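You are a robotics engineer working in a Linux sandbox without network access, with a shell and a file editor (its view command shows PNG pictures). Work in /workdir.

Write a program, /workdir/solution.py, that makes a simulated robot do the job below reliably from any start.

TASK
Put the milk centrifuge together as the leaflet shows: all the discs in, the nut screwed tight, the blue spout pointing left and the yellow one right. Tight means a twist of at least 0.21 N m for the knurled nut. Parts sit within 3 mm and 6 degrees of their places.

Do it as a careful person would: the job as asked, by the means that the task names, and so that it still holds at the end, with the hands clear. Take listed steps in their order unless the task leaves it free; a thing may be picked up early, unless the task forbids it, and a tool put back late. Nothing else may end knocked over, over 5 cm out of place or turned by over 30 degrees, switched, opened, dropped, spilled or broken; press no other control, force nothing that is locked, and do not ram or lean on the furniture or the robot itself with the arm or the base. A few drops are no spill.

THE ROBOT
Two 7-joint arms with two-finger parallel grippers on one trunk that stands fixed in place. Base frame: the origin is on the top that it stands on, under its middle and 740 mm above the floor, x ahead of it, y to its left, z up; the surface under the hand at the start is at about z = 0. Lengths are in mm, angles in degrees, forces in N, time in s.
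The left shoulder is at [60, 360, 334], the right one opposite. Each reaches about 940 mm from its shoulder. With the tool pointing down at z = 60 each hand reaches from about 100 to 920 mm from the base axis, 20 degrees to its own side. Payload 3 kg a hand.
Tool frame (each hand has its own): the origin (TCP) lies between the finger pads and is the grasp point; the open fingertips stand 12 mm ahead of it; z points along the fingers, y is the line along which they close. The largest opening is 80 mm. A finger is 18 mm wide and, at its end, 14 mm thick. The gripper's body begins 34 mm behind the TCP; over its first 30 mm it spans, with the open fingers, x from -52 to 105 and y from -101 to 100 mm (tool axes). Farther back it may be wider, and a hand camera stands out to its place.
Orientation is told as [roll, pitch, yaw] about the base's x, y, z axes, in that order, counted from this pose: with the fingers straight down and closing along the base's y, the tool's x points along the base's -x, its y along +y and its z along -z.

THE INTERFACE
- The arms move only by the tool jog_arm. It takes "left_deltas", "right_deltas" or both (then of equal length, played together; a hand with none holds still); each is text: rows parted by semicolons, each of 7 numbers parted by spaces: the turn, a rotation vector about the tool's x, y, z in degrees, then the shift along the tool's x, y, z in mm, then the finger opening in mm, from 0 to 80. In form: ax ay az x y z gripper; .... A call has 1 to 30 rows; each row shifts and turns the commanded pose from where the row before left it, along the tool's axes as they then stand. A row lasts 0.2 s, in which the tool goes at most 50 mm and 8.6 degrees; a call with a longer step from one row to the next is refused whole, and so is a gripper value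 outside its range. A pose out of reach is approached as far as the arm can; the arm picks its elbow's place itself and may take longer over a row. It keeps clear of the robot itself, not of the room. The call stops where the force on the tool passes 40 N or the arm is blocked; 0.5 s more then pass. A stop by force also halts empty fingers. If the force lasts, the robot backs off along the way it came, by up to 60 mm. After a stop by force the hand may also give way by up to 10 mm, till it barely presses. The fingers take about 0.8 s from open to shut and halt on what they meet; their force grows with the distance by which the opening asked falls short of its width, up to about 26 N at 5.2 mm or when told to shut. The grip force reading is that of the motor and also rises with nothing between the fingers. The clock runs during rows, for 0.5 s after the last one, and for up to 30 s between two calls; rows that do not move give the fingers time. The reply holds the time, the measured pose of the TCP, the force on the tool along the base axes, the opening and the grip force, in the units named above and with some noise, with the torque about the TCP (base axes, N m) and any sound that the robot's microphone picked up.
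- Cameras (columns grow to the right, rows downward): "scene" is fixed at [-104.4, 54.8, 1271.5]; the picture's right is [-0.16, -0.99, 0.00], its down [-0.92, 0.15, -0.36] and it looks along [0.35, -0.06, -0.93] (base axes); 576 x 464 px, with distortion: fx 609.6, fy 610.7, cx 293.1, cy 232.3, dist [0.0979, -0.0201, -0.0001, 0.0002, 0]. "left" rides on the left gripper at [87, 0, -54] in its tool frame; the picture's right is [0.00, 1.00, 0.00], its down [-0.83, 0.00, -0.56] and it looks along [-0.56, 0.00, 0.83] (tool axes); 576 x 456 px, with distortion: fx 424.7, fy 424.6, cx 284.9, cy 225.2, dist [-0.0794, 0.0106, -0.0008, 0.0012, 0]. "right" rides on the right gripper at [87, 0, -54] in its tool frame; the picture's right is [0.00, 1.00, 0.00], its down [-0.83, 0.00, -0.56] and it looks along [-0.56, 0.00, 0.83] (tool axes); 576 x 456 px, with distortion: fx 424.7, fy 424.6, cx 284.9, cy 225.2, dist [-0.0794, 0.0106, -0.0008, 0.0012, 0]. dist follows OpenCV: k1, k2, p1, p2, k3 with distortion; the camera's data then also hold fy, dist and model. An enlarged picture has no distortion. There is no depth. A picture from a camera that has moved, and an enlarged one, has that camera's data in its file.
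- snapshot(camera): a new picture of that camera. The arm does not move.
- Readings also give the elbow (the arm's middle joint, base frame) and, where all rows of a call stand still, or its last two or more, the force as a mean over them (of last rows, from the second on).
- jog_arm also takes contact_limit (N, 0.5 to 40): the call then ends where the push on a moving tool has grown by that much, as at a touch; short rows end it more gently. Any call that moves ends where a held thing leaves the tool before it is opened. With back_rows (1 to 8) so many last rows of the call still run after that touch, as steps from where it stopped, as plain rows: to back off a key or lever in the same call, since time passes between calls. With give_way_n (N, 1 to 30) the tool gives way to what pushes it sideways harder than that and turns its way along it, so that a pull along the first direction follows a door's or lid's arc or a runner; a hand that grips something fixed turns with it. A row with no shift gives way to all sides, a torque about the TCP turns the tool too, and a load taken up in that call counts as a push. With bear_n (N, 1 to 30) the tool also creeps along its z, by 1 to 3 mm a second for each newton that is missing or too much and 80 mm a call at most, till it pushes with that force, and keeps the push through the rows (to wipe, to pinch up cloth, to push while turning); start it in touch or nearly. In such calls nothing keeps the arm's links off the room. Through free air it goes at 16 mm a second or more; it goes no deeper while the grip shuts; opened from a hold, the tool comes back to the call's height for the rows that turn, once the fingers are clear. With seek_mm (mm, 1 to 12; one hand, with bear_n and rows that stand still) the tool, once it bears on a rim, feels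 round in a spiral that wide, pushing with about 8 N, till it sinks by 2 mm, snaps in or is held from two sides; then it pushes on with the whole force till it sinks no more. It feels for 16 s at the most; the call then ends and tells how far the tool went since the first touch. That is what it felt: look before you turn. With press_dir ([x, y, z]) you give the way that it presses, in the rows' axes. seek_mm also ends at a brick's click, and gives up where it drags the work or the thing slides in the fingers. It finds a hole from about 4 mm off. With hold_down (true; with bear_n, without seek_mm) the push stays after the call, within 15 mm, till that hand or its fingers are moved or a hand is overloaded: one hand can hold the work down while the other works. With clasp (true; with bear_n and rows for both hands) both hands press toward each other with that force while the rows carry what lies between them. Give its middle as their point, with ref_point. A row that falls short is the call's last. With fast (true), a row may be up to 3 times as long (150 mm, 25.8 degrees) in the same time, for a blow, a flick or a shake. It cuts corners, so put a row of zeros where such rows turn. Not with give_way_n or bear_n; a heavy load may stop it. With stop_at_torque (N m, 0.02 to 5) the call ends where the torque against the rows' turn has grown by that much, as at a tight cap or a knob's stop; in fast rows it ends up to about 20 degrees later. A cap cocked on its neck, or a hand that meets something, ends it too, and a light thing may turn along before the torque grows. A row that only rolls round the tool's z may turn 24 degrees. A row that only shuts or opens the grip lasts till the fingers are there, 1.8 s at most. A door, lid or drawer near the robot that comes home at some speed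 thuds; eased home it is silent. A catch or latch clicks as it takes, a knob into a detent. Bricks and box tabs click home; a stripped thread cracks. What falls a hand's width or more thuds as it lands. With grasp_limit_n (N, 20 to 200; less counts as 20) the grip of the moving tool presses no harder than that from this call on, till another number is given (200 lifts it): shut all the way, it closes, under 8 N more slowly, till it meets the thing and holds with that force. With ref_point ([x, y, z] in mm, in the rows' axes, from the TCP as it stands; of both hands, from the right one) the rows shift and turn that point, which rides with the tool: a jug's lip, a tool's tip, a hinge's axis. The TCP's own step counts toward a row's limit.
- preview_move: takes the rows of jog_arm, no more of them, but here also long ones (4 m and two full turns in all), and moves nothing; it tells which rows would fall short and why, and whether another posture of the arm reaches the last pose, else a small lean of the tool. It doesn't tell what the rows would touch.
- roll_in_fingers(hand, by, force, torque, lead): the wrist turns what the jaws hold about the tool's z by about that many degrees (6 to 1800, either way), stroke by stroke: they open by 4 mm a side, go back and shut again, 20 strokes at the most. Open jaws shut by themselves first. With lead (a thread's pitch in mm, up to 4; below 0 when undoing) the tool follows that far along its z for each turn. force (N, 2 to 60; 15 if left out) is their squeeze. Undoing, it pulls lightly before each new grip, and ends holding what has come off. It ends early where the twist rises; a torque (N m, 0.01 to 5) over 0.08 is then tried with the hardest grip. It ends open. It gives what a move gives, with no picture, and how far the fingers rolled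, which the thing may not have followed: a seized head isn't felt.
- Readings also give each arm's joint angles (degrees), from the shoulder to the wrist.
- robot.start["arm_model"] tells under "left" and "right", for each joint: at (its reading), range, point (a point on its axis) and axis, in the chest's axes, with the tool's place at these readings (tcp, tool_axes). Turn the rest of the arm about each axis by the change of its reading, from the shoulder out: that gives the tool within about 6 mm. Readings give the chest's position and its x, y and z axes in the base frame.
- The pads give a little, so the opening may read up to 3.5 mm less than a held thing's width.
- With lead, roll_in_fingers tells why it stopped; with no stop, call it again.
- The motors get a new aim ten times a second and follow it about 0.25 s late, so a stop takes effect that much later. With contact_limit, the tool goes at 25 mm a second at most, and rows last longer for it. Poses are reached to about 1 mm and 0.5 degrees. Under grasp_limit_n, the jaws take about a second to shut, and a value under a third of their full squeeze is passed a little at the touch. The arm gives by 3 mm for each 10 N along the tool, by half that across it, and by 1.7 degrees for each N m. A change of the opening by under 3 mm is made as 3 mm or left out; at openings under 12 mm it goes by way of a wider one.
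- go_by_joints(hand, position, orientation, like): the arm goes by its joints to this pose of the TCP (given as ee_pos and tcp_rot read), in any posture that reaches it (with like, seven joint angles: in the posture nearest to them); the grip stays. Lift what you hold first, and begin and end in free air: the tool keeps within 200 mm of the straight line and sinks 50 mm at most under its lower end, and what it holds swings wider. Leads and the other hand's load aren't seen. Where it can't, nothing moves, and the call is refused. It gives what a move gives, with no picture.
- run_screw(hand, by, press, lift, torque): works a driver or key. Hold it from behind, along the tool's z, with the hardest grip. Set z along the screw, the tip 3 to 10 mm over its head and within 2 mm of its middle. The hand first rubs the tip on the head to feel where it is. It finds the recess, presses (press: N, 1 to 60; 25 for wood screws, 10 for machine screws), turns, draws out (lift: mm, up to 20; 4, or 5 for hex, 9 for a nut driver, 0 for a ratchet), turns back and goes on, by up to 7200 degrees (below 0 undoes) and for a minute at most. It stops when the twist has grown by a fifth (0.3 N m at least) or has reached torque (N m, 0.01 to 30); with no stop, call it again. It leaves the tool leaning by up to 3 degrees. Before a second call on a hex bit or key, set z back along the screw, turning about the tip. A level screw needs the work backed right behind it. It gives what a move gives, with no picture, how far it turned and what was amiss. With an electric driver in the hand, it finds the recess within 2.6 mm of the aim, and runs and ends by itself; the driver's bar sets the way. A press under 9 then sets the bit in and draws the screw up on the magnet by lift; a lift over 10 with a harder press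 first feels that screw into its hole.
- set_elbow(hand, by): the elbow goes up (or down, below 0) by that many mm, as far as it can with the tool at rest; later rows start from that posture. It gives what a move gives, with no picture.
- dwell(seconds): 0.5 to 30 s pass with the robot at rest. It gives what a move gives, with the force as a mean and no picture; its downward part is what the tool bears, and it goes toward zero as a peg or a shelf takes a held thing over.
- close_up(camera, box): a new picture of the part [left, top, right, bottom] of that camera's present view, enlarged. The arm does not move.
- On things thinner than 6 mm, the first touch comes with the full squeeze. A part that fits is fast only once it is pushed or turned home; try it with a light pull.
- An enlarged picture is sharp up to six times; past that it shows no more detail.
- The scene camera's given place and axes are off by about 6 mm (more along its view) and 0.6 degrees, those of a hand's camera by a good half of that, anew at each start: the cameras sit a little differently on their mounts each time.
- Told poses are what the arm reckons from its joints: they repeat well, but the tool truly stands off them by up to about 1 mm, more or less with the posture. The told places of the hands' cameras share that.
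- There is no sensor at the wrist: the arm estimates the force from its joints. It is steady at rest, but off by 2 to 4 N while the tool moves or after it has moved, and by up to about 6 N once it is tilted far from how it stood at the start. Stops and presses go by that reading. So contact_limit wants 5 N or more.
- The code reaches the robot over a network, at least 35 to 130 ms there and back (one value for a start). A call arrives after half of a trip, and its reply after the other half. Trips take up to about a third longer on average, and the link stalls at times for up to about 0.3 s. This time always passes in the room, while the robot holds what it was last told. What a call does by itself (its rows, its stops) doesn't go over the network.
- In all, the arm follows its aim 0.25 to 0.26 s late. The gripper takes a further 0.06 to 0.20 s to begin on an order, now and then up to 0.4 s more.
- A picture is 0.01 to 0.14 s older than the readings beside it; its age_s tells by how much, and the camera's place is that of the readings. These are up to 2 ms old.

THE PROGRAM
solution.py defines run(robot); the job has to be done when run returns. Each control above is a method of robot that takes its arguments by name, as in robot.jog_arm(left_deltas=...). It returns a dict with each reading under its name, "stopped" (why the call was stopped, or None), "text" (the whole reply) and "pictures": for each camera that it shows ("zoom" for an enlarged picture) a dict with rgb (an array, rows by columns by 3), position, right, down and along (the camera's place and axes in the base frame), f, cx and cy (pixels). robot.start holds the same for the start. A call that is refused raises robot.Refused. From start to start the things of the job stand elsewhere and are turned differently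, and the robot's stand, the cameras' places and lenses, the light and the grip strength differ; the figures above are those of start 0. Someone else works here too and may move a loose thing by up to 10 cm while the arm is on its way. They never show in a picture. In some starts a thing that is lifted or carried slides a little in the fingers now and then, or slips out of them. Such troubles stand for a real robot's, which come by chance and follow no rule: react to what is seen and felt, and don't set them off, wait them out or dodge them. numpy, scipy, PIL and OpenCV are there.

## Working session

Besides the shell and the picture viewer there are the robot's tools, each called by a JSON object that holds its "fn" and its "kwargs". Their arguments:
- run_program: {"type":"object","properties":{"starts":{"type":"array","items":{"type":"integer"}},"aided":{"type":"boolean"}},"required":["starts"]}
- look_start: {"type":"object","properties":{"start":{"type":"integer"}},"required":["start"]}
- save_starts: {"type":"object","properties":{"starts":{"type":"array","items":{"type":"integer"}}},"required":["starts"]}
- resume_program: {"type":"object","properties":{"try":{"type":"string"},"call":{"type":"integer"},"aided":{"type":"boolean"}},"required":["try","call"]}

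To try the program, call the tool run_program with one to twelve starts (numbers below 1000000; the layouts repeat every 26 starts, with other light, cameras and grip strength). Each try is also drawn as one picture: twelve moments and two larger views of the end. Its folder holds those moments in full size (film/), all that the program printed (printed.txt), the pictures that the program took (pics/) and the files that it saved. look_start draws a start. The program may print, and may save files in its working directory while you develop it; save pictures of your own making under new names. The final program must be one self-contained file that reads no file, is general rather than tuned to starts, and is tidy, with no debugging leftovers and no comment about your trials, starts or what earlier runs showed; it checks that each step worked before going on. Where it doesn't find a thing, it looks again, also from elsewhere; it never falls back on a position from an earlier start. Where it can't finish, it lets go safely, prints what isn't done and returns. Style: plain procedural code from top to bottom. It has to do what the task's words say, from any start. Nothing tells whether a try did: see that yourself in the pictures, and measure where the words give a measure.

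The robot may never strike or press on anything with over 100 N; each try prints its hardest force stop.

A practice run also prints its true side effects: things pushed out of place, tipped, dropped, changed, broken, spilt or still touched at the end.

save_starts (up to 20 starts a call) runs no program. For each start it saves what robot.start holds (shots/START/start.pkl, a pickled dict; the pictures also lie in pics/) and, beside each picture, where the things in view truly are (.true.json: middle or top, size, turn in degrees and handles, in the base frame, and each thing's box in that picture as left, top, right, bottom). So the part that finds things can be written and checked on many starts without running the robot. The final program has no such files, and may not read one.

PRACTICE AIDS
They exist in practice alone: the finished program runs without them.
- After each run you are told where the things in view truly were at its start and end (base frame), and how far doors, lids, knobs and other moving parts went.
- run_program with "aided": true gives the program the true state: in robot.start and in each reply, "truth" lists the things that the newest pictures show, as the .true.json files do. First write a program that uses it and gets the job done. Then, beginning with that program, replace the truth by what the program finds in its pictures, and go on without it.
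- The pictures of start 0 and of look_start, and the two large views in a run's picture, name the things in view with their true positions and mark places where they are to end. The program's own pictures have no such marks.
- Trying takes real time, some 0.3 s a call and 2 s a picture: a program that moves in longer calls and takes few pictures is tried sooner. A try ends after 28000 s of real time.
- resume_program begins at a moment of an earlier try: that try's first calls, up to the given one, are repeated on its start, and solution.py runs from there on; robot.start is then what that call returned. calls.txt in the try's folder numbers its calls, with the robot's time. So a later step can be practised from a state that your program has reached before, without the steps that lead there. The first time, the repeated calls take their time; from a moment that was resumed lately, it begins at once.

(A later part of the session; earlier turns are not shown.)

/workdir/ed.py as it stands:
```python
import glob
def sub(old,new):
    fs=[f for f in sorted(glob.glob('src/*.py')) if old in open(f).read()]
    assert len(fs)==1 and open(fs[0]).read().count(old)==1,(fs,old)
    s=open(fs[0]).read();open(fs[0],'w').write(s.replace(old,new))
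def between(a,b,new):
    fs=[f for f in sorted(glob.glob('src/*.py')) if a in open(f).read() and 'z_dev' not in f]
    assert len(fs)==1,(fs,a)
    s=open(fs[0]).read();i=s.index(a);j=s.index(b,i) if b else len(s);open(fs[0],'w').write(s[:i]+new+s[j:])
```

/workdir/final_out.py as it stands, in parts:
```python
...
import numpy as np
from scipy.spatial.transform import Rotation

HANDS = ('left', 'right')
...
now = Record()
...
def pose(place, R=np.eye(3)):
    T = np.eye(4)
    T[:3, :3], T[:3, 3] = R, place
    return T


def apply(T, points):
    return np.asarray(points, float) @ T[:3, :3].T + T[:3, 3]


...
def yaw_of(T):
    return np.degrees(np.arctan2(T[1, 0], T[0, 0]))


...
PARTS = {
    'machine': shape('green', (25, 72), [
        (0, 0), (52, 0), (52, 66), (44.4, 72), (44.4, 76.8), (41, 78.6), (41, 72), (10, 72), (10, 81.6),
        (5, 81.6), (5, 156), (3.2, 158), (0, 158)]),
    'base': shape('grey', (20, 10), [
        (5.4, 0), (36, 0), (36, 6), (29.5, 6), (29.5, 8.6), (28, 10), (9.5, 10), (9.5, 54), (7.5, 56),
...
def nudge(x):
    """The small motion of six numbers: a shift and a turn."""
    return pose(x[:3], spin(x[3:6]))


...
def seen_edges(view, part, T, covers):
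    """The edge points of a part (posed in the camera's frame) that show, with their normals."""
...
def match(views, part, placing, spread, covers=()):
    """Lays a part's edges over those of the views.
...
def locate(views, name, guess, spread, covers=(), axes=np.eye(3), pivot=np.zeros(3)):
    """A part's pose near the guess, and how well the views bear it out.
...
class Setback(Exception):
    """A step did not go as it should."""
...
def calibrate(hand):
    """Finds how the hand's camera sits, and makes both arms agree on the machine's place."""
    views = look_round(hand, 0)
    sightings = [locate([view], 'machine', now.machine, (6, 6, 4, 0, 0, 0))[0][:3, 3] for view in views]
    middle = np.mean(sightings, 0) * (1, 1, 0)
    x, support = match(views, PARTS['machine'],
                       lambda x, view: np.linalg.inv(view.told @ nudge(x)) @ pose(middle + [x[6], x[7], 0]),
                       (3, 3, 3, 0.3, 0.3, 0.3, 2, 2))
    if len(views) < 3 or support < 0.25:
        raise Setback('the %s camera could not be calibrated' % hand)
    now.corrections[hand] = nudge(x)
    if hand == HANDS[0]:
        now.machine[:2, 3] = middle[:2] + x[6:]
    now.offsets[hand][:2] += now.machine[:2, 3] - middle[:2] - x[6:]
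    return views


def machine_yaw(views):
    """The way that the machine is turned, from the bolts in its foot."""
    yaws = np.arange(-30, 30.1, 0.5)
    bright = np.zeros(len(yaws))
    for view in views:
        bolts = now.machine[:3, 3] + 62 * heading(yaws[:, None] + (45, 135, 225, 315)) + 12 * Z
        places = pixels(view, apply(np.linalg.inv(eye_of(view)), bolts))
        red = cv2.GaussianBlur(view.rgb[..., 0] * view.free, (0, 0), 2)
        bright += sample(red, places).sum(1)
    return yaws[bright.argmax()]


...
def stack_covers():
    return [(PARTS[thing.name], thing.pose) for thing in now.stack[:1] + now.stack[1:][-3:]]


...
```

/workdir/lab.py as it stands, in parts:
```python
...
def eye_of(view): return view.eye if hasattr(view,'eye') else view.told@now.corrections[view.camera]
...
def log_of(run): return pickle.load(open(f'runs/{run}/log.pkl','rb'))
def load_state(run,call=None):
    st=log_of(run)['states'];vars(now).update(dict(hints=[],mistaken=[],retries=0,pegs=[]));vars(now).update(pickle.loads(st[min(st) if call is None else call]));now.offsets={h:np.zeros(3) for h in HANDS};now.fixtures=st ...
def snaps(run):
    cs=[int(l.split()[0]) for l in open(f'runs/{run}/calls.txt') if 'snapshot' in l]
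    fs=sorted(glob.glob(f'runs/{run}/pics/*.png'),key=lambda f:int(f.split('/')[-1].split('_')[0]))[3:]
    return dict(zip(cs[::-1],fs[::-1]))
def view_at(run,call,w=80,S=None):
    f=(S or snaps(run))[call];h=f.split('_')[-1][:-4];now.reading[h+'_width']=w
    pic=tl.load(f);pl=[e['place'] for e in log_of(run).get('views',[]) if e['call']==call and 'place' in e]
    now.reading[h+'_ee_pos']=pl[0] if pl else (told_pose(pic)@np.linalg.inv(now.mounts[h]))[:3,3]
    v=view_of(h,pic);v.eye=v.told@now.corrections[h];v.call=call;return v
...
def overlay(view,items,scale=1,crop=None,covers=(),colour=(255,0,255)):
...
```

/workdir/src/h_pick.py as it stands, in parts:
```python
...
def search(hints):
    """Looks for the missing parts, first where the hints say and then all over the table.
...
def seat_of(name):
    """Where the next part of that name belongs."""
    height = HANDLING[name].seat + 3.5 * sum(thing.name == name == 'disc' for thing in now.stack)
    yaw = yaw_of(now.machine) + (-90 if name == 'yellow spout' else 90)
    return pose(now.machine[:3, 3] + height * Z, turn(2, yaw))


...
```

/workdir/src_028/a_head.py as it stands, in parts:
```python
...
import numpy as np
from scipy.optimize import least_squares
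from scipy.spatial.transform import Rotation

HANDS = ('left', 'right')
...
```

```bash
cd /workdir; for r in 046_start105 046_start107; do echo $r; sed -n '/===== yellow/,$p' runs/$r/notes.txt | grep -vE "review|   lower" | cut -c1-170 | head -48; grep "machine yaw" runs/$r/notes.txt; done; grep -H "seated .* spout" runs/046*/notes.txt | cut -c1-130
```

```text
046_start105
679|863|1540 ===== yellow spout
683|870|1546 plan yellow spout right [ -23.9    8.5    3.5  162.3  132.6  -25.6 -199. ] pitch 20 span 3.40 59.37 99
689|880|1557 measured yellow spout [ 155.8 -500.2    0.6] [-2.5  1.2  0.6] tilt 0.18 0.47
689|880|1557    level [ 155.8 -500.     0.3] 0.45
691|881|1558 measured yellow spout [ 155.9 -500.3    0.6] [ 0.1 -0.3  0.3] tilt 0.20 0.44
691|881|1559    level [ 156.  -500.1    0.2] 0.41
694|886|1562 down [ 0.  -0.2  0.3] [1.8, -1.2, 1.6]
695|887|1564 shut 2.90 35.80 [1.8, -1.3, 1.0]
696|887|1564 gripped [-14.   46.5  35. ] [-1.4 -2.6 -0.1] 0.10 free [3.2 0.2 0.7] [ 0.5  0.2 -2.2] 0.53
699|890|1569 in hand yellow spout same 0.52 slid 0.53 [-0.   0.1 -0.1] [-0.1 -0.2 -0. ] 2.90 of 0.53
699|890|1569 place yellow spout [ -1.  -22.2  54.  150.7  -2.2  45.8 -79. ] 52.09
699|890|1572 refused right [ -23.     7.6    3.9  163.5  132.   -25.3 -198.6] [ -35.2  -20.5   16.7  165.9   75.4  -25.6 -193.1]
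701|894|1576 refused right [ -35.9  -20.6   17.4  166.2   74.6  -25.5 -191.9] [ -18.2  -19.5   37.   157.1   31.8    8.  -143.9]
706|900|1585 in hand yellow spout same 0.36 slid 0.47 [0.2 0.5 0.4] [-0.6  0.1 -0.5] 2.40 of 0.53
708|902|1588 in hand yellow spout same 0.39 slid 0.40 [ 0.1 -0.2 -0. ] [0.1 0.2 0. ] 2.40 of 0.53
708|902|1588 under [-1.8 -0.2 72.1] 0.28
713|907|1595 lowered [0.2 0.5 0.1] home 0.00 [0.2, -1.2, 0.1]
717|911|1600 seated yellow spout [ 0.4 -0.8  0.5] tilt 0.27 yaw 0.90 0.42
717|911|1600    level [ 0.2 -0.8  0.2] 0.41
717|911|1600 RIGHT
717|911|1600 ===== chamber
720|919|1607 plan chamber left [ 22.   22.2   5.8 126.5  -4.2  31.5 -14. ] pitch 0 span 3.40 99.16 49.09
724|924|1611 measured chamber [515.2  65.5  -0. ] [-0.4 -0.7 -0. ] tilt 0.21 0.47
724|924|1611    level [515.1  65.6   0. ] 0.46
726|925|1613 measured chamber [515.   65.4   0.2] [-0.1 -0.2  0.2] tilt 0.47 0.48
726|925|1613    level [514.8  65.5   0.2] 0.39
733|932|1618 down [ 0.9 -0.5  0.1] [0.1, 1.4, 0.9]
734|933|1619 shut 2.20 35.50 [0.0, 1.5, 1.0]
735|933|1620 gripped [ -1.2 -46.8  38.6] [ 1.7 -1.1  0.5] 0.37 free [ 0.1  0.  -0.2] [ 0.  -0.1  0. ] 0.39
738|936|1625 in hand chamber same 0.41 slid 0.43 [-0.4  0.1  0.4] [-0.2 -0.4 -0. ] 2.00 of 0.39
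738|936|1625 place chamber [ 23.8   6.5  33.3 127.7  -5.4  47.  -14. ] 55.54
742|941|1632 in hand chamber same 0.35 slid 0.38 [-0.3  0.1  0.5] [-0.3 -0.4 -0. ] 2.00 of 0.39
744|942|1634 in hand chamber same 0.36 slid 0.39 [-0.3  0.1  0.5] [-0.3 -0.3 -0. ] 2.00 of 0.39
744|942|1635 under [  0.5  -0.8 118. ] 0.45
748|946|1643 lowered [ 0.5 -0.2  0.8] home 0.00 [0.2, 2.0, -0.1]
752|950|1647 seated chamber [ 1.  -0.8  0.1] tilt 0.25 yaw -0.00 0.48
752|950|1647    level [ 0.9 -0.8  0.1] 0.47
752|950|1647 RIGHT
752|950|1647 ===== float
754|955|1651 plan float left [ 52.7  67.4  36.1  57.6 -36.9  64.9 -19. ] pitch 0 span 50 90.01 70.78
758|960|1655 measured float [ 295.  -379.9    0.5] [-0.3  1.3  0.5] tilt 0.33 0.53
758|960|1655    level [ 295.  -380.     0.2] 0.51
760|961|1657 measured float [ 295.2 -379.4   -0. ] [ 0.2  0.5 -0.3] tilt 0.33 0.54
760|961|1657    level [ 295.2 -379.4    0. ] 0.52
763|965|1659 down [ 0.2  0.1 -0.5] [0.3, 0.5, 1.5]
764|966|1661 shut 47.80 35.80 [0.3, 1.5, 3.8]
765|966|1662 gripped [ 0.1 -0.2 19.9] [-0.9 -0.  -0. ] 0.56 free [-0.1  0.   0. ] [-0.1 -0.1  0. ] 0.56
768|969|1666 in hand float same 0.54 slid 0.56 [-0.3 -0.1  0.3] [ 0. -0. -0.] 47.80 of 0.56
39|57|78 machine yaw 0.50 leaflet [611.7 -84.5] -0.56 0.49
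046_start107
747|1029|1684 ===== yellow spout
750|1036|1692 plan yellow spout left [ 66.5  56.9   4.   64.7  -4.   58.5 -44. ] pitch 0 span 3.40 96.76 58.07
754|1042|1697 measured yellow spout [ 292.5 -338.7   -0.3] [ 0.4 -1.1 -0.3] tilt 0.35 0.46
754|1042|1697    level [ 292.4 -338.7   -0.2] 0.44
756|1044|1698 measured yellow spout [ 292.4 -338.7    0.2] [0.1 0.  0.5] tilt 0.27 0.46
756|1044|1699    level [ 292.2 -338.8    0.1] 0.43
759|1048|1701 down [0.5 0.1 1.2] [1.1, 0.7, -0.4]
760|1050|1703 shut 3.20 38.00 [0.6, 0.0, -0.8]
761|1050|1704 gripped [ -0.3 -46.9  36.2] [ 0.5 -0.1 -0.3] 0.48 free [-0.  0.  0.] [-0.  0. -0.] 0.48
764|1053|1709 in hand yellow spout same 0.50 slid 0.51 [-0.2  0.   0.2] [-0.1 -0.1 -0.2] 3.20 of 0.48
764|1053|1709 place yellow spout [ 42.9   1.8  13.5 133.2  -0.5  44.6  11. ] 54.21
768|1060|1719 in hand yellow spout same 0.17 slid 0.45 [-0.1  0.1  1.1] [-0.1  1.  -0.6] 2.90 of 0.48
770|1062|1722 in hand yellow spout same 0.47 slid 0.51 [ 0.5  0.1 -0.4] [-0.2  0.3  0.4] 2.90 of 0.48
770|1062|1722 under [ 1.3 -0.7 71.8] 0.28
773|1066|1728 lowered [ 0.  -0.4 -0.1] home 0.00 [1.1, 1.1, -1.6]
777|1070|1732 seated yellow spout [ 0.1  0.  -0.3] tilt 0.38 yaw 5.71 0.46
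777|1070|1732    level [ 0.1 -0.1 -0.3] 0.38
777|1070|1732 RIGHT
777|1070|1732 ===== chamber
781|1078|1740 plan chamber right [  3.6   5.9   1.9 153.1  -0.6  21.  -39. ] pitch 0 span 3.40 100.59 20.64
785|1082|1744 measured chamber [ 443.2 -285.8    0.3] [1.1 0.3 0.3] tilt 0.14 0.53
785|1082|1744    level [ 443.2 -285.6    0.2] 0.53
787|1083|1745 measured chamber [ 443.3 -285.7    0.8] [ 0.  -0.1  0.6] tilt 0.12 0.49
787|1083|1745    level [ 443.3 -285.5    0.6] 0.46
793|1090|1750 down [-1.3 -0.1  0. ] [0.5, -0.5, 0.0]
794|1091|1751 shut 2.90 38.00 [0.4, -0.5, 0.1]
795|1091|1752 gripped [-1.1 46.7 38.6] [-0.4  0.5  0.4] 0.43 free [ 0.1 -0.  -0.1] [ 0. -0.  0.] 0.44
798|1094|1757 in hand chamber same 0.40 slid 0.40 [-0.1 -0.1  0. ] [ 0.1 -0.   0. ] 2.90 of 0.44
798|1094|1757 place chamber [ 45.  -15.4   0.8 152.1   0.4  43.1 -89. ] 55.61
802|1099|1763 in hand chamber same 0.32 slid 0.34 [-0.1 -0.   0.5] [ 0.2  0.3 -0. ] 2.90 of 0.44
804|1100|1766 in hand chamber same 0.36 slid 0.39 [-0.1 -0.   0.5] [ 0.1  0.3 -0. ] 2.90 of 0.44
804|1100|1766 under [ -0.7   1.  117.9] 0.36
807|1104|1772 lowered [0.2 0.2 0.8] home 0.00 [0.6, -0.3, 1.3]
811|1108|1776 seated chamber [-0.3 -0.2  0.4] tilt 0.27 yaw -0.00 0.52
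811|1108|1776    level [-0.6 -0.2  0.2] 0.50
811|1108|1776 RIGHT
811|1108|1776 ===== float
813|1112|1780 plan float right [ -25.9   11.   -47.6  156.5 -152.8  -18.   -84. ] pitch 0 span 50 69.72 99
819|1120|1786 measured float [ 158.5 -570.4    0.2] [ 0.3 -0.5  0.2] tilt 0.45 0.59
819|1120|1786    level [ 158.6 -570.4    0.1] 0.57
821|1121|1787 measured float [ 158.8 -570.    -0.3] [ 0.3  0.4 -0.4] tilt 0.16 0.61
821|1121|1787    level [ 158.9 -570.1   -0.2] 0.60
826|1126|1790 down [-1.  -0.4  0.3] [1.3, -1.2, 1.7]
827|1127|1792 shut 47.70 37.60 [1.3, -1.2, 1.8]
828|1127|1793 gripped [ 0.7  0.3 19.3] [-0.3 -0.6  0.1] 0.67 free [ 0.1 -0.  -0.1] [ 0.1  0.1 -0. ] 0.67
831|1130|1798 in hand float same 0.64 slid 0.67 [-0.4 -0.   0.2] [ 0.1 -0.2 -0. ] 47.70 of 0.67
831|1130|1798 place float [ -0.3 -36.6  49.2 157.7  34.2  53.  -84. ] 42.61
832|1132|1800 refused right [ -17.6    0.3  -49.   150.7 -152.   -11.9  -85.1] [ -9.  -18.2   0.1 154.2 -58.9  20.5 -84.5]
38|58|78 machine yaw -0.50 leaflet [ 600.9 -115.2] -2.27 0.45
runs/046_start104/notes.txt:657|871|1485 seated blue spout [ 0.6 -0.8  0.4] tilt 0.53 yaw 0.22 0.46
runs/046_start104/notes.txt:695|925|1556 seated yellow spout [-0.5  1.1  0.5] tilt 0.49 yaw 0.01 0.42
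runs/046_start105/notes.txt:679|863|1540 seated blue spout [-1.2 -0.7  0.6] tilt 0.52 yaw -0.54 0.52
runs/046_start105/notes.txt:717|911|1600 seated yellow spout [ 0.4 -0.8  0.5] tilt 0.27 yaw 0.90 0.42
runs/046_start106/notes.txt:610|774|1414 seated blue spout [ 0.6 -0.9 -1.3] tilt 0.63 yaw -0.08 0.49
runs/046_start106/notes.txt:642|812|1458 seated yellow spout [-0.2 -0.4 -0.2] tilt 0.58 yaw -0.47 0.48
runs/046_start107/notes.txt:747|1029|1684 seated blue spout [ 1.2 -1.3 -1.3] tilt 0.62 yaw -0.21 0.48
runs/046_start107/notes.txt:777|1070|1732 seated yellow spout [ 0.1  0.  -0.3] tilt 0.38 yaw 5.71 0.46
runs/046_start108/notes.txt:632|853|1487 seated blue spout [-0.1 -0.5  0.2] tilt 0.34 yaw -0.50 0.48
runs/046_start108/notes.txt:664|893|1540 seated yellow spout [ 0.9 -0.1  0.2] tilt 0.57 yaw 1.72 0.40
runs/046_start91/notes.txt:698|926|1488 seated blue spout [-0.4  0.2  1.4] tilt 0.59 yaw 0.41 0.40
runs/046_start91/notes.txt:733|970|1546 seated yellow spout [-2.6  1.3 -0.1] tilt 0.14 yaw 2.96 0.44
runs/046_start92/notes.txt:644|855|1428 seated blue spout [-0.  -1.   0.7] tilt 0.40 yaw -0.15 0.47
runs/046_start92/notes.txt:674|894|1478 seated yellow spout [-0.2 -1.4  0. ] tilt 0.07 yaw 2.92 0.52
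runs/046_start93/notes.txt:647|859|1431 seated blue spout [ 0.8 -0.3  0.5] tilt 0.18 yaw 0.63 0.50
runs/046_start93/notes.txt:684|910|1492 seated yellow spout [-0.7  0.2  0.1] tilt 0.27 yaw -0.40 0.51
runs/046_start94/notes.txt:624|845|1434 seated blue spout [-1.1 -0.3  1.1] tilt 0.60 yaw -0.36 0.45
runs/046_start94/notes.txt:653|887|1485 seated yellow spout [ 0.1 -0.3 -0.1] tilt 0.07 yaw 0.01 0.51
runs/046_start97/notes.txt:632|818|1427 seated blue spout [ 0.3 -0.5 -1.1] tilt 0.69 yaw 0.17 0.51
runs/046_start97/notes.txt:670|870|1498 seated yellow spout [0.3 1.  0.2] tilt 0.36 yaw -2.08 0.43
```

```bash
cd /workdir; cat > t75.py <<'EOF'
"""t75.py RUN calls: logged fits over their pictures"""
from lab import *
run=sys.argv[1];load_state(run);S=snaps(run);L=log_of(run)['log'];ims=[]
for c in map(int,sys.argv[2:]):
    es=[e for e in L if e['call']==c and 'pose' in e]
    v=view_at(run,c,es[0]['width'] if es else 80,S)
    if es: v.eye=es[0]['eye']
    im=overlay(v,[(e['name'],e['pose']) for e in es[-1:]]);cv2.putText(im,'%d %s'%(c,[round(yaw_of(e['pose']),1) for e in es]),(5,20),0,0.7,(255,0,255),2);ims.append(im)
while len(ims)%3: ims.append(0*ims[0])
Image.fromarray(np.vstack([np.hstack(ims[k:k+3]) for k in range(0,len(ims),3)])).save('v/s.png')
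EOF
python3 t75.py 046_start107 754 756 761 764 770 777
```

```text
(no output)
```

View /workdir/v/s.png

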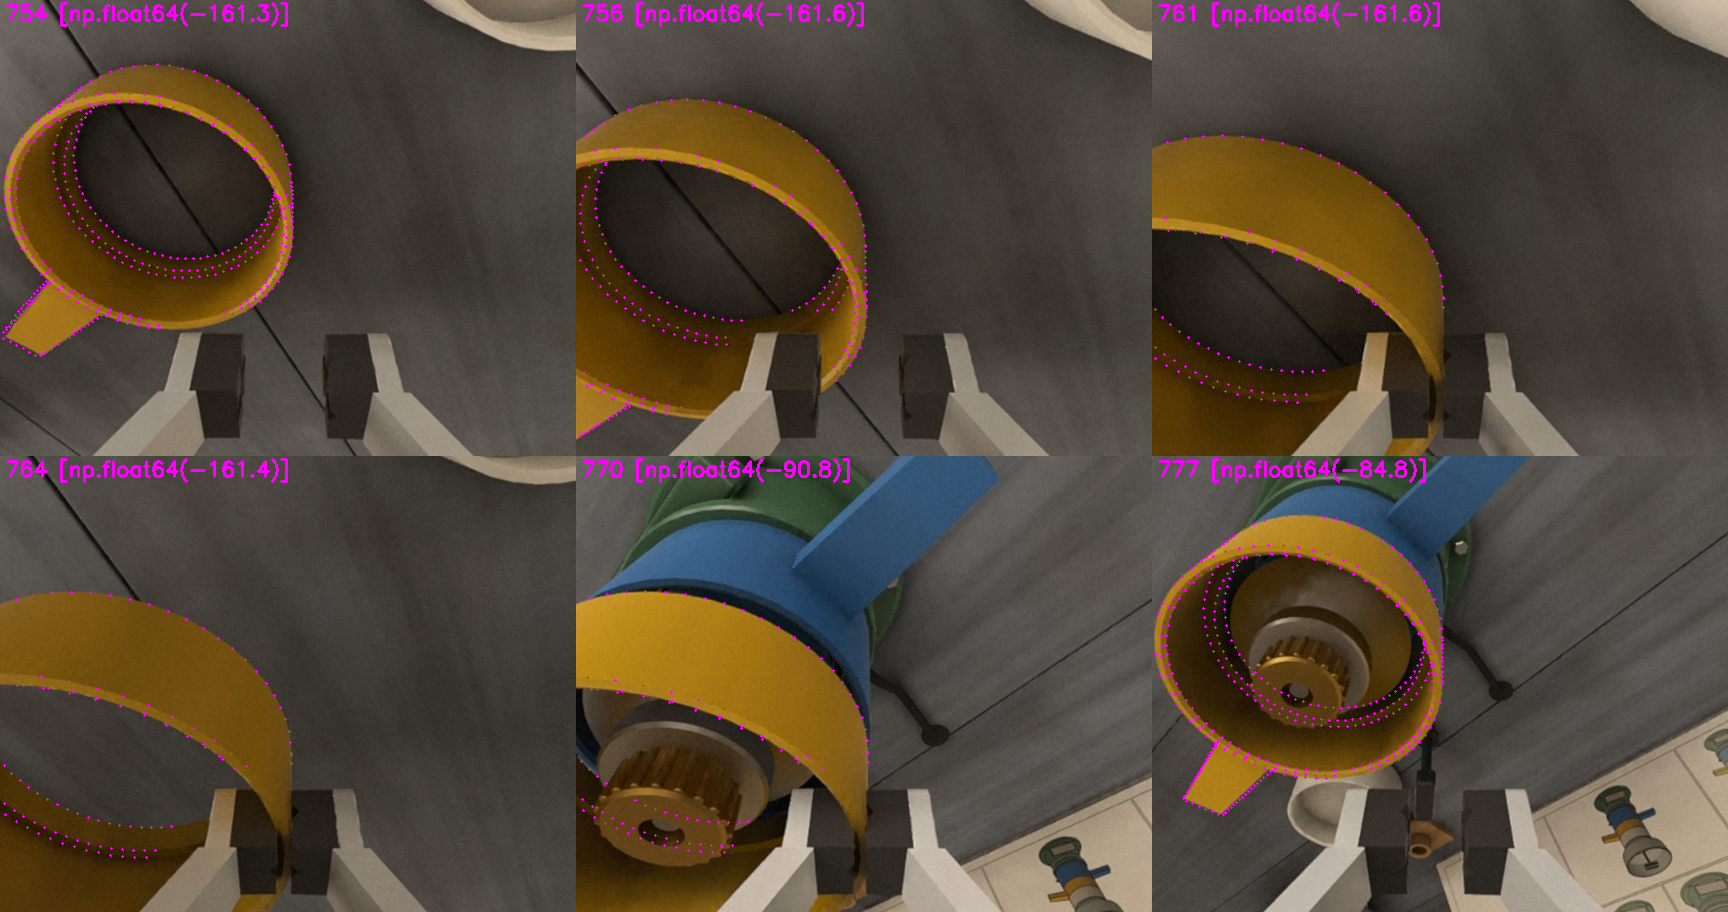

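```bash
cd /workdir; ls runs/046_start107; cat > t76.py <<'EOF'
from lab import *
TRUE={91:(-89,-89),92:(-91,-89),93:(-90,-88),94:(-91,-92),97:(-89,-93),104:(-91,-92),105:(-89,-86),106:(-90,-90),107:(-91,-85),108:(-91,-88)}
for s,tr in TRUE.items():
    run=f'046_start{s}';load_state(run);S=snaps(run);L=log_of(run)['log']
    for name,t in zip(('blue spout','yellow spout'),tr):
        e=[e for e in L if e.get('name')==name and e['held'] is None and e['pose'][2,3]>60][-1]
        v=view_at(run,e['call'],e['width'],S);v.eye=e['eye']
        now.stack=[Record(name=n,pose=p) for n,p in e['stack']]
        seat=pose([*e['pose'][:2,3],seat_of(name)[2,3]],seat_of(name)[:3,:3])
        T,sup=locate([v],'tube',seat,(0,0,0,0,0,4),stack_covers()+[(PARTS['chamber'],seat)])
        n=len(seen_edges(v,PARTS['tube'],np.linalg.inv(v.eye)@T,stack_covers()+[(PARTS['chamber'],seat)])[0])
        print(s,name,'true',t,'whole %.1f tube %.1f sup %.2f n %d seat %.1f'%(yaw_of(e['pose']),yaw_of(T),sup,n,yaw_of(seat)),flush=True)
EOF
python3 t76.py
```

```text
calls.txt
film
film.png
log.pkl
notes.txt
pics
printed.txt
solution.py
91 blue spout true -89 whole 90.4 tube 90.4 sup 0.32 n 70 seat 90.0
91 yellow spout true -89 whole -87.0 tube -86.8 sup 0.28 n 41 seat -90.0
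92 blue spout true -91 whole 89.9 tube 89.8 sup 0.37 n 70 seat 90.0
92 yellow spout true -89 whole -87.1 tube -90.0 sup 0.00 n 6 seat -90.0
93 blue spout true -90 whole 90.6 tube 90.6 sup 0.45 n 70 seat 90.0
93 yellow spout true -88 whole -90.4 tube -90.0 sup 0.00 n 3 seat -90.0
94 blue spout true -91 whole 89.1 tube 89.1 sup 0.32 n 70 seat 89.5
94 yellow spout true -92 whole -90.5 tube -90.5 sup 0.00 n 6 seat -90.5
97 blue spout true -89 whole 90.7 tube 90.7 sup 0.39 n 70 seat 90.5
97 yellow spout true -93 whole -91.6 tube -91.8 sup 0.27 n 29 seat -89.5
104 blue spout true -91 whole 90.2 tube 90.2 sup 0.32 n 70 seat 90.0
104 yellow spout true -92 whole -90.0 tube -90.0 sup 0.00 n 0 seat -90.0
105 blue spout true -89 whole 90.0 tube 90.1 sup 0.44 n 77 seat 90.5
105 yellow spout true -86 whole -88.6 tube -85.0 sup 0.33 n 46 seat -89.5
106 blue spout true -90 whole 89.9 tube 90.0 sup 0.39 n 70 seat 90.0
106 yellow spout true -90 whole -90.5 tube -89.8 sup 0.27 n 42 seat -90.0
107 blue spout true -91 whole 89.3 tube 89.4 sup 0.32 n 71 seat 89.5
107 yellow spout true -85 whole -84.8 tube -84.8 sup 0.39 n 49 seat -90.5
108 blue spout true -91 whole 89.0 tube 89.1 sup 0.41 n 70 seat 89.5
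108 yellow spout true -88 whole -88.8 tube -88.5 sup 0.30 n 48 seat -90.5
```

```bash
cd /workdir; cat > t77.py <<'EOF'
from lab import *
run='046_start95';load_state(run);S=snaps(run);print(sorted(S)[:14])
vs=[view_at(run,c,80,S) for c in sorted(S) if c<=13][-4:]
for v in vs: del v.eye
now.corrections['left']=np.eye(4);now.machine=pose([309,100,0])
for k in range(8):
    t0=time.time()
    sight=[locate([view],'machine',now.machine,(6,6,4,0,0,0)) for view in vs]
    middle=np.mean([s[0][:3,3] for s in sight],0)*(1,1,0)
    x,sup=match(vs,PARTS['machine'],lambda x,view: np.linalg.inv(view.told@nudge(x))@pose(middle+[x[6],x[7],0]),(3,3,3,.3,.3,.3,2,2))
    print(np.array([s[0][:2,3] for s in sight]).ravel(),x,'%.2f'%sup,middle[:2]+x[6:],'%.1f s'%(time.time()-t0))
EOF
python3 t77.py
```

```text
[5, 7, 9, 11, 13, 15, 17, 19, 21, 24, 26, 28, 30, 32]
[301.8 105.3 316.6 105.9 302.5 104.8 307.4  91.3] [-0.   3.6  3.6 -0.4  0.1 -0.   0.1 -1.5] 0.30 [307.2 100.3] 0.3 s
[301.8 105.3 316.6 105.9 302.5 104.8 307.4  91.3] [-0.1  3.6  3.5 -0.4  0.1  0.   0.1 -1.5] 0.29 [307.2 100.3] 0.3 s
[301.8 105.3 316.6 105.9 302.5 104.8 307.4  91.3] [-0.1  3.6  3.5 -0.5  0.1 -0.   0.1 -1.6] 0.30 [307.2 100.3] 0.3 s
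[301.8 105.3 316.6 105.9 302.5 104.8 307.4  91.3] [-0.   3.6  3.7 -0.5  0.1 -0.   0.2 -1.5] 0.30 [307.3 100.3] 0.3 s
[301.8 105.3 316.6 105.9 302.5 104.8 307.4  91.3] [-0.1  3.5  3.6 -0.5  0.1  0.   0.1 -1.5] 0.30 [307.2 100.3] 0.3 s
[301.8 105.3 316.6 105.9 302.5 104.8 307.4  91.3] [-0.1  3.5  3.5 -0.5  0.1  0.   0.1 -1.5] 0.30 [307.2 100.3] 0.3 s
[301.8 105.3 316.6 105.9 302.5 104.8 307.4  91.3] [-0.   3.7  3.5 -0.4  0.1  0.   0.2 -1.5] 0.29 [307.3 100.3] 0.3 s
[301.8 105.3 316.6 105.9 302.5 104.8 307.4  91.3] [-0.   3.6  3.5 -0.4  0.1 -0.   0.1 -1.5] 0.29 [307.2 100.3] 0.3 s
```

```bash
cd /workdir; for r in 91 92 94 106 107; do echo == $r; grep -B3 -E "SETBACK|STOPPED" runs/046_start$r/notes.txt | grep -v "torque grew" | grep -B3 -E "SETBACK|STOPPED" | cut -c1-210 | head -24; done; grep -c "fingers slip" runs/046*/printed.txt | tr '\n' ' '
```

```text
== 91
628|818|1363    level [ 224.7 -175.5   -0. ] 0.42
630|819|1364 measured blue spout [ 224.7 -176.4    0.5] [ 0.  -0.9  0.5] tilt 1.01 0.03
630|819|1364    level [ 225.2 -177.     0. ] 0.02
630|819|1364 SETBACK the blue spout is not where it was
== 92
602|789|1350 down [ 0.5  0.2 -0. ] [-0.5, 1.5, 0.1]
603|790|1352 shut 3.20 42.40 [-0.3, 1.5, 0.1]
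604|790|1353 gripped [ -0.6 -46.4  47.7] [ 1.  -0.5  0.3] 0.47 free [ 0.  -0.  -0.1] [0.1 0.  0. ] 0.47
606|793|1357 STOPPED jog_arm stopped in row 3 (left hand): the held thing left the tool; the commanded pose is now the measured one
606|793|1357 SETBACK the blue spout does not come up
--
715|948|1543 down [ 0.1 -0.3 -0.5] [0.4, -0.7, -0.5]
716|950|1545 shut 48.80 42.60 [0.4, -0.7, -0.4]
717|950|1545 gripped [-0.3  0.2 18.8] [ 0.1 -0.2 -0.2] 0.60 free [-0.1  0.   0.1] [-0.1 -0.1 -0. ] 0.60
719|953|1549 STOPPED jog_arm stopped in row 3 (right hand): the held thing left the tool; the commanded pose is now the measured one
719|953|1549 SETBACK the float does not come up
== 94
419|560|902    level [414.4  64.   -0.7] 0.61
422|564|904    lower  0.12
422|564|904 down [-0.1  0.1  0.1] [0.9, 1.3, 0.5]
423|565|905 STOPPED jog_arm stopped in row 2 (right hand): the force on the tool passed its limit at 40 N (the readings are from after the
== 106
450|556|966 in hand hood same 0.59 slid 0.59 [-0.  -0.   0.1] [0. 0. 0.] 43.60 of 0.61
452|558|968 in hand hood same 0.60 slid 0.60 [-0.1 -0.   0. ] [-0. -0. -0.] 43.60 of 0.61
452|558|968 under [ -0.8   0.8 119.3] 0.39
454|563|977 STOPPED jog_arm stopped in row 21 (left hand): the force on the tool passed its limit at 40 N (the readings are from after the
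== 107
668|881|1483 down [ 0.   0.  -0.3] [0.7, 0.2, 0.0]
669|883|1484 shut 20.80 38.10 [0.9, 0.0, 0.1]
670|883|1485 gripped [-83.5   0.6  26.8] [ 0.6  0.2 -0.3] 0.53 free [-0.3  0.2  2. ] [-0.1  0.8 -0.1] 0.58
672|886|1489 STOPPED jog_arm stopped in row 3 (left hand): the held thing left the tool; the commanded pose is now the measured one
672|886|1489 SETBACK the blue spout does not come up
runs/046_start104/printed.txt:0 runs/046_start105/printed.txt:0 runs/046_start106/printed.txt:0 runs/046_start107/printed.txt:0 runs/046_start108/printed.txt:0 runs/046_start91/printed.txt:0 runs/046_start92/printed.txt:0 runs/046_start93/printed.txt:0 runs/046_start94/printed.txt:0 runs/046_start95/printed.txt:0 runs/046_start96/printed.txt:0 runs/046_start97/printed.txt:0 
```

```bash
cd /workdir; cat > e72.py <<'EOF'
from ed import *
sub("from scipy.spatial.transform import Rotation\n","from scipy.optimize import least_squares\nfrom scipy.spatial.transform import Rotation\n")
between("""    views = look_round(hand, 0)
    sightings""","""def machine_yaw""",'''    views, spread = look_round(hand, 0), np.array([3, 3, 3, 0.3, 0.3, 0.3, 3, 3])
    sightings = [np.linalg.inv(eye_of(view)) @ locate([view], 'machine', now.machine, (6, 6, 4, 0, 0, 0))[0]
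                 for view in views]

    def seen_from(x, view):
        return np.linalg.inv(view.told @ nudge(x)) @ pose(now.machine[:3, 3] + [x[6], x[7], 0])

    def misfits(x):
        return np.concatenate([x / spread] + [apply(seen_from(x, view) - T, 72 * Z) for view, T in zip(views, sightings)])

    rough = least_squares(misfits, 0 * spread, loss='soft_l1').x
    fine, support = match(views, PARTS['machine'], lambda x, view: seen_from(rough + x, view), spread)
    x = rough + fine
    note('calibrated', hand, len(views), x, support, now.machine[:2, 3] + x[6:])
    if len(views) < 3 or support < 0.25:
        raise Setback('the %s camera could not be calibrated' % hand)
    now.corrections[hand] = nudge(x)
    if hand == HANDS[0]:
        now.machine[:2, 3] += x[6:]
    else:
        now.offsets[hand][:2] -= x[6:]
    return views


''')
EOF
python3 e72.py; cat > t78.py <<'EOF'
from lab import *
import re
for run in sys.argv[1:]:
    load_state(run);S=snaps(run);old=[l for l in open(f'runs/{run}/notes.txt') if 'calibrated' in l][:2];y0=round(now.machine[1,3]/50)*50
    out=[]
    for hand,l in zip(HANDS,old):
        c=int(l.split('|')[0]);vs=[view_at(run,k,80,S) for k in sorted(S) if k<=c][-int(l.split()[3]):]
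        for v in vs: del v.eye
        keep=now.corrections[hand];now.corrections[hand]=np.eye(4);now.machine=pose([310,y0,0]+now.dice.normal(size=3)*(5,5,0)*(hand=='left'))
        look_round=lambda *a:vs
        got=[]
        def note(*a): got.append(a)
        calibrate(hand);a=got[0]
        out.append('%.2f->%.2f %s'%(float(re.search(r'\] ([0-9.]+) \[',l).group(1)),a[4],a[5]-(310,y0)))
        out.append('dcam %s'%(now.corrections[hand]-keep)[:3,3])
    print(run,*out,flush=True)
EOF
ls -d runs/046* runs/042* | xargs -n1 basename | xargs -P 2 -n 12 python3 t78.py
```

```text
Traceback (most recent call last):
Traceback (most recent call last):
  File "src/f_motion.py", line 156, in swing
    reply = call('go_by_joints', hand=hand, position=T[:3, 3].tolist(), orientation=angles.tolist(),
  File "src/f_motion.py", line 10, in call
    reply = getattr(now.robot, control)(**arguments)
                    ^^^^^^^^^
  File "src/f_motion.py", line 156, in swing
    reply = call('go_by_joints', hand=hand, position=T[:3, 3].tolist(), orientation=angles.tolist(),
AttributeError: 'types.SimpleNamespace' object has no attribute 'robot'
  File "src/f_motion.py", line 10, in call
    reply = getattr(now.robot, control)(**arguments)
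                    ^^^^^^^^^
AttributeError: 'types.SimpleNamespace' object has no attribute 'robot'

During handling of the above exception, another exception occurred:

Traceback (most recent call last):

During handling of the above exception, another exception occurred:

Traceback (most recent call last):
  File "/workdir/t78.py", line 13, in <module>
    calibrate(hand);a=got[0]
    ~~~~~~~~~^^^^^^
  File "src/g_task.py", line 54, in calibrate
    views, spread = look_round(hand, 0), np.array([3, 3, 3, 0.3, 0.3, 0.3, 3, 3])
                    ~~~~~~~~~~^^^^^^^^^
  File "src/g_task.py", line 46, in look_round
    travel(hand, q)
    ~~~~~~^^^^^^^^^
  File "src/f_motion.py", line 172, in travel
    rest(OTHER[hand])
    ~~~~^^^^^^^^^^^^^
  File "src/f_motion.py", line 182, in rest
    travel(hand, RESTING, False)
    ~~~~~~^^^^^^^^^^^^^^^^^^^^^^
  File "src/f_motion.py", line 175, in travel
    if route and all(swing(hand, piece) for goal in route for piece in pieces(hand, joints(hand), goal)):
                 ~~~^^^^^^^^^^^^^^^^^^^^^^^^^^^^^^^^^^^^^^^^^^^^^^^^^^^^^^^^^^^^^^^^^^^^^^^^^^^^^^^^^^^^
  File "src/f_motion.py", line 175, in <genexpr>
    if route and all(swing(hand, piece) for goal in route for piece in pieces(hand, joints(hand), goal)):
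                     ~~~~~^^^^^^^^^^^^^
  File "src/f_motion.py", line 158, in swing
    except now.robot.Refused:
           ^^^^^^^^^
AttributeError: 'types.SimpleNamespace' object has no attribute 'robot'
  File "/workdir/t78.py", line 13, in <module>
    calibrate(hand);a=got[0]
    ~~~~~~~~~^^^^^^
  File "src/g_task.py", line 54, in calibrate
    views, spread = look_round(hand, 0), np.array([3, 3, 3, 0.3, 0.3, 0.3, 3, 3])
                    ~~~~~~~~~~^^^^^^^^^
  File "src/g_task.py", line 46, in look_round
    travel(hand, q)
    ~~~~~~^^^^^^^^^
  File "src/f_motion.py", line 172, in travel
    rest(OTHER[hand])
    ~~~~^^^^^^^^^^^^^
  File "src/f_motion.py", line 182, in rest
    travel(hand, RESTING, False)
    ~~~~~~^^^^^^^^^^^^^^^^^^^^^^
  File "src/f_motion.py", line 175, in travel
    if route and all(swing(hand, piece) for goal in route for piece in pieces(hand, joints(hand), goal)):
                 ~~~^^^^^^^^^^^^^^^^^^^^^^^^^^^^^^^^^^^^^^^^^^^^^^^^^^^^^^^^^^^^^^^^^^^^^^^^^^^^^^^^^^^^
  File "src/f_motion.py", line 175, in <genexpr>
    if route and all(swing(hand, piece) for goal in route for piece in pieces(hand, joints(hand), goal)):
                     ~~~~~^^^^^^^^^^^^^
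  File "src/f_motion.py", line 158, in swing
    except now.robot.Refused:
           ^^^^^^^^^
AttributeError: 'types.SimpleNamespace' object has no attribute 'robot'
```

```bash
cd /workdir; sed -i 's/^from lab import \*/from lab import *\nimport lab/; s/        look_round=lambda \*a:vs/        lab.look_round=lambda *a:vs/; s/        def note(\*a): got.append(a)/        lab.note=lambda *a: got.append(a)/' t78.py; ls -d runs/046* runs/042* | xargs -n1 basename | xargs -P 2 -n 12 python3 t78.py; awk -F'|' '$1>=410 && $1<=428' runs/046_start94/notes.txt | cut -c1-330;  awk -F'|' '$1>=452 && $1<=470' runs/046_start106/notes.txt | cut -c1-250
```

```text
046_start104 0.42->0.42 [ 0.3 -0.6] dcam [ 0.  -0.1  0.1] 0.36->0.36 [-0.3  0.6] dcam [ 0.1 -0.2  0.1]
042_start78 0.42->0.42 [0.5 0.6] dcam [ 0.1 -0.   0.1] 0.37->0.37 [-0.  0.] dcam [-0.   0.1 -0.1]
046_start105 0.41->0.41 [ 0.2 -1.2] dcam [0.1 0.  0. ] 0.39->0.39 [0.6 0. ] dcam [-0.  -0.1  0.1]
042_start79 0.42->0.42 [-0.2 -0.4] dcam [ 0.  -0.1  0.1] 0.40->0.40 [-0. -0.] dcam [-0.  -0.1  0.2]
046_start106 0.42->0.42 [ 0.5 -0. ] dcam [ 0.1 -0.1  0.1] 0.38->0.38 [0.2 0.2] dcam [ 0.  -0.   0.1]
042_start80 0.44->0.45 [-0.1 -0.9] dcam [ 0.1  0.1 -0.2] 0.44->0.44 [ 0.1 -0.6] dcam [-0.   0.  -0.1]
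046_start107 0.40->0.40 [0.  0.5] dcam [-0.1  0.2 -0.1] 0.40->0.40 [-0.1  0.1] dcam [ 0.  -0.2  0.1]
042_start81 0.43->0.44 [-0.4  0. ] dcam [ 0.  -0.1 -0. ] 0.43->0.44 [-0.3 -0. ] dcam [-0.  -0.1  0.2]
046_start108 0.37->0.37 [0.6 0.4] dcam [-0.  -0.1  0.1] 0.42->0.42 [ 0.2 -0.1] dcam [-0.  -0.1  0. ]
042_start82 0.39->0.39 [-0.5 -0.3] dcam [ 0.1 -0.1  0.2] 0.40->0.40 [-0.3 -0.2] dcam [ 0.   0.2 -0.1]
046_start91 0.39->0.39 [ 0.2 -0. ] dcam [-0.   0.1 -0.1] 0.43->0.43 [-0.1 -0.2] dcam [ 0.   0.  -0.1]
042_start83 0.43->0.43 [-0.5 -0.1] dcam [-0.  -0.1  0.2] 0.43->0.44 [-0.1  0.2] dcam [-0.  -0.1 -0.1]
046_start92 0.42->0.42 [-0.8 -0.1] dcam [-0.1  0.1 -0.1] 0.43->0.43 [-0.8 -0.1] dcam [ 0.  -0.1  0.2]
042_start84 0.36->0.36 [-0.2  0.1] dcam [ 0.  -0.2  0. ] 0.41->0.42 [ 0.  -0.3] dcam [ 0.  -0.5 -0.2]
046_start93 0.41->0.41 [-0.6  0.8] dcam [-0.  -0.1  0.2] 0.43->0.43 [-0.4 -0.3] dcam [ 0.  -0.  -0.1]
042_start85 0.41->0.41 [ 0.2 -0.1] dcam [-0.  -0.1  0.2] 0.40->0.40 [0.3 0.2] dcam [-0.1 -0.1  0.1]
046_start94 0.43->0.43 [0.3 0.6] dcam [-0.1  0.1 -0. ] 0.41->0.41 [0.2 0.8] dcam [ 0.  -0.1  0.1]
042_start86 0.37->0.37 [ 0.2 -0.2] dcam [ 0.  -0.   0.2] 0.39->0.39 [-1.  -0.2] dcam [-0. -0.  0.]
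046_start95 0.30->0.43 [ 0.  -0.1] dcam [2.2 1.1 1.2] 0.42->0.42 [-0.1 -0. ] dcam [ 0.  -0.1  0.1]
042_start87 0.43->0.44 [ 0.1 -0.2] dcam [ 0.  -0.1 -0.1] 0.43->0.43 [ 0.  -0.2] dcam [-0.  0. -0.]
046_start96 0.43->0.43 [-0. -0.] dcam [-0.   0.   0.2] 0.43->0.43 [0.  0.4] dcam [-0.   0.   0.2]
042_start88 0.41->0.41 [0.1 0.1] dcam [ 0.  -0.   0.2] 0.44->0.43 [0.1 0.4] dcam [ 0.1  0.  -0.2]
046_start97 0.41->0.41 [ 0.1 -0.1] dcam [ 0.  -0.1  0.1] 0.40->0.40 [0.  0.1] dcam [ 0. -0. -0.]
042_start89 0.40->0.39 [-0.4  0.5] dcam [-0.  0. -0.] 0.41->0.41 [ 0.  -0.4] dcam [ 0.1 -0.1 -0.3]
411|552|892 seated disc [ 0.4 -0.  -0.5] tilt 0.26 yaw 0.00 0.46
411|552|892    level [ 0.3 -0.1 -0.2] 0.44
411|552|892 RIGHT
411|552|892 ===== brass disc
413|555|896    review brass disc 0.71 1.13
413|555|897    review chamber 0.50 2.27
413|555|897    review tap 0.44 2.25
413|555|897 plan brass disc right [ 49.   23.8   1.  126.8  -1.2  29.  -24. ] pitch 0 span 36 100.02 19.69
417|559|900 measured brass disc [414.4  64.2  -1.2] [-0.7  0.4  0.9] tilt 0.28 0.68
417|559|900    level [414.3  63.7  -0.4] 0.61
419|560|902 measured brass disc [414.5  64.2  -1. ] [ 0.2  0.6 -0.6] tilt 0.17 0.66
419|560|902    level [414.4  64.   -0.7] 0.61
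422|564|904    lower  0.12
422|564|904 down [-0.1  0.1  0.1] [0.9, 1.3, 0.5]
423|565|905 STOPPED jog_arm stopped in row 2 (right hand): the force on the tool passed its limit at 40 N (the readings are from after the
423|565|905 shut 35.10 26.10 [-0.3, 3.3, -0.3]
424|565|906 gripped [ 0.1 -0.4 27.2] [ 0.1 -0.2 -0.4] 0.63 free [-0.1  0.   0.1] [-0. -0. -0.] 0.63
427|568|911 in hand brass disc same 0.67 slid 0.68 [-0.1  0.   0.1] [-0.1 -0.2 -0. ] 35.10 of 0.63
427|568|911 place brass disc [ 54.2  -8.    1.2 147.   -0.1  41.2 -19. ] 55.80
452|558|968 in hand hood same 0.60 slid 0.60 [-0.1 -0.   0. ] [-0. -0. -0.] 43.60 of 0.61
452|558|968 under [ -0.8   0.8 119.3] 0.39
454|563|977 STOPPED jog_arm stopped in row 21 (left hand): the force on the tool passed its limit at 40 N (the readings are from after the
454|563|977    lower stopped in row 21 (left hand): the force on the tool passed  13.95
456|566|995    lower stopped in row 5 (left hand): the force on the tool changed  1.85
456|566|995 lowered [ 0.   0.1 -0.7] home 0.00 [2.3, 2.8, -2.1]
460|570|1006 seated hood [ 0.3 -0.2 -0.8] tilt 0.47 yaw -0.00 0.53
460|570|1006    level [-0.   0.3 -0.2] 0.48
460|570|1006 RIGHT
460|570|1006 ===== nut
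463|576|1012    review float 0.32 0.10
463|576|1012    review nut 0.42 0.19
463|576|1012    review tank 0.36 0.99
463|576|1012 plan nut right [-20.6   9.4   1.  154.6  -0.6  16.  -64. ] pitch 0 span 32 96.90 37.39
467|580|1016 measured nut [ 443.4 -495.1   -0.3] [ 0.4 -0.1 -0.3] tilt 0.50 0.40
467|580|1016    level [ 443.1 -495.3   -0. ] 0.41
469|581|1017 measured nut [ 443.3 -495.5   -0.1] [ 0.2 -0.2 -0.1] tilt 0.62 0.38
469|581|1017    level [ 443.  -495.7    0. ] 0.38
```

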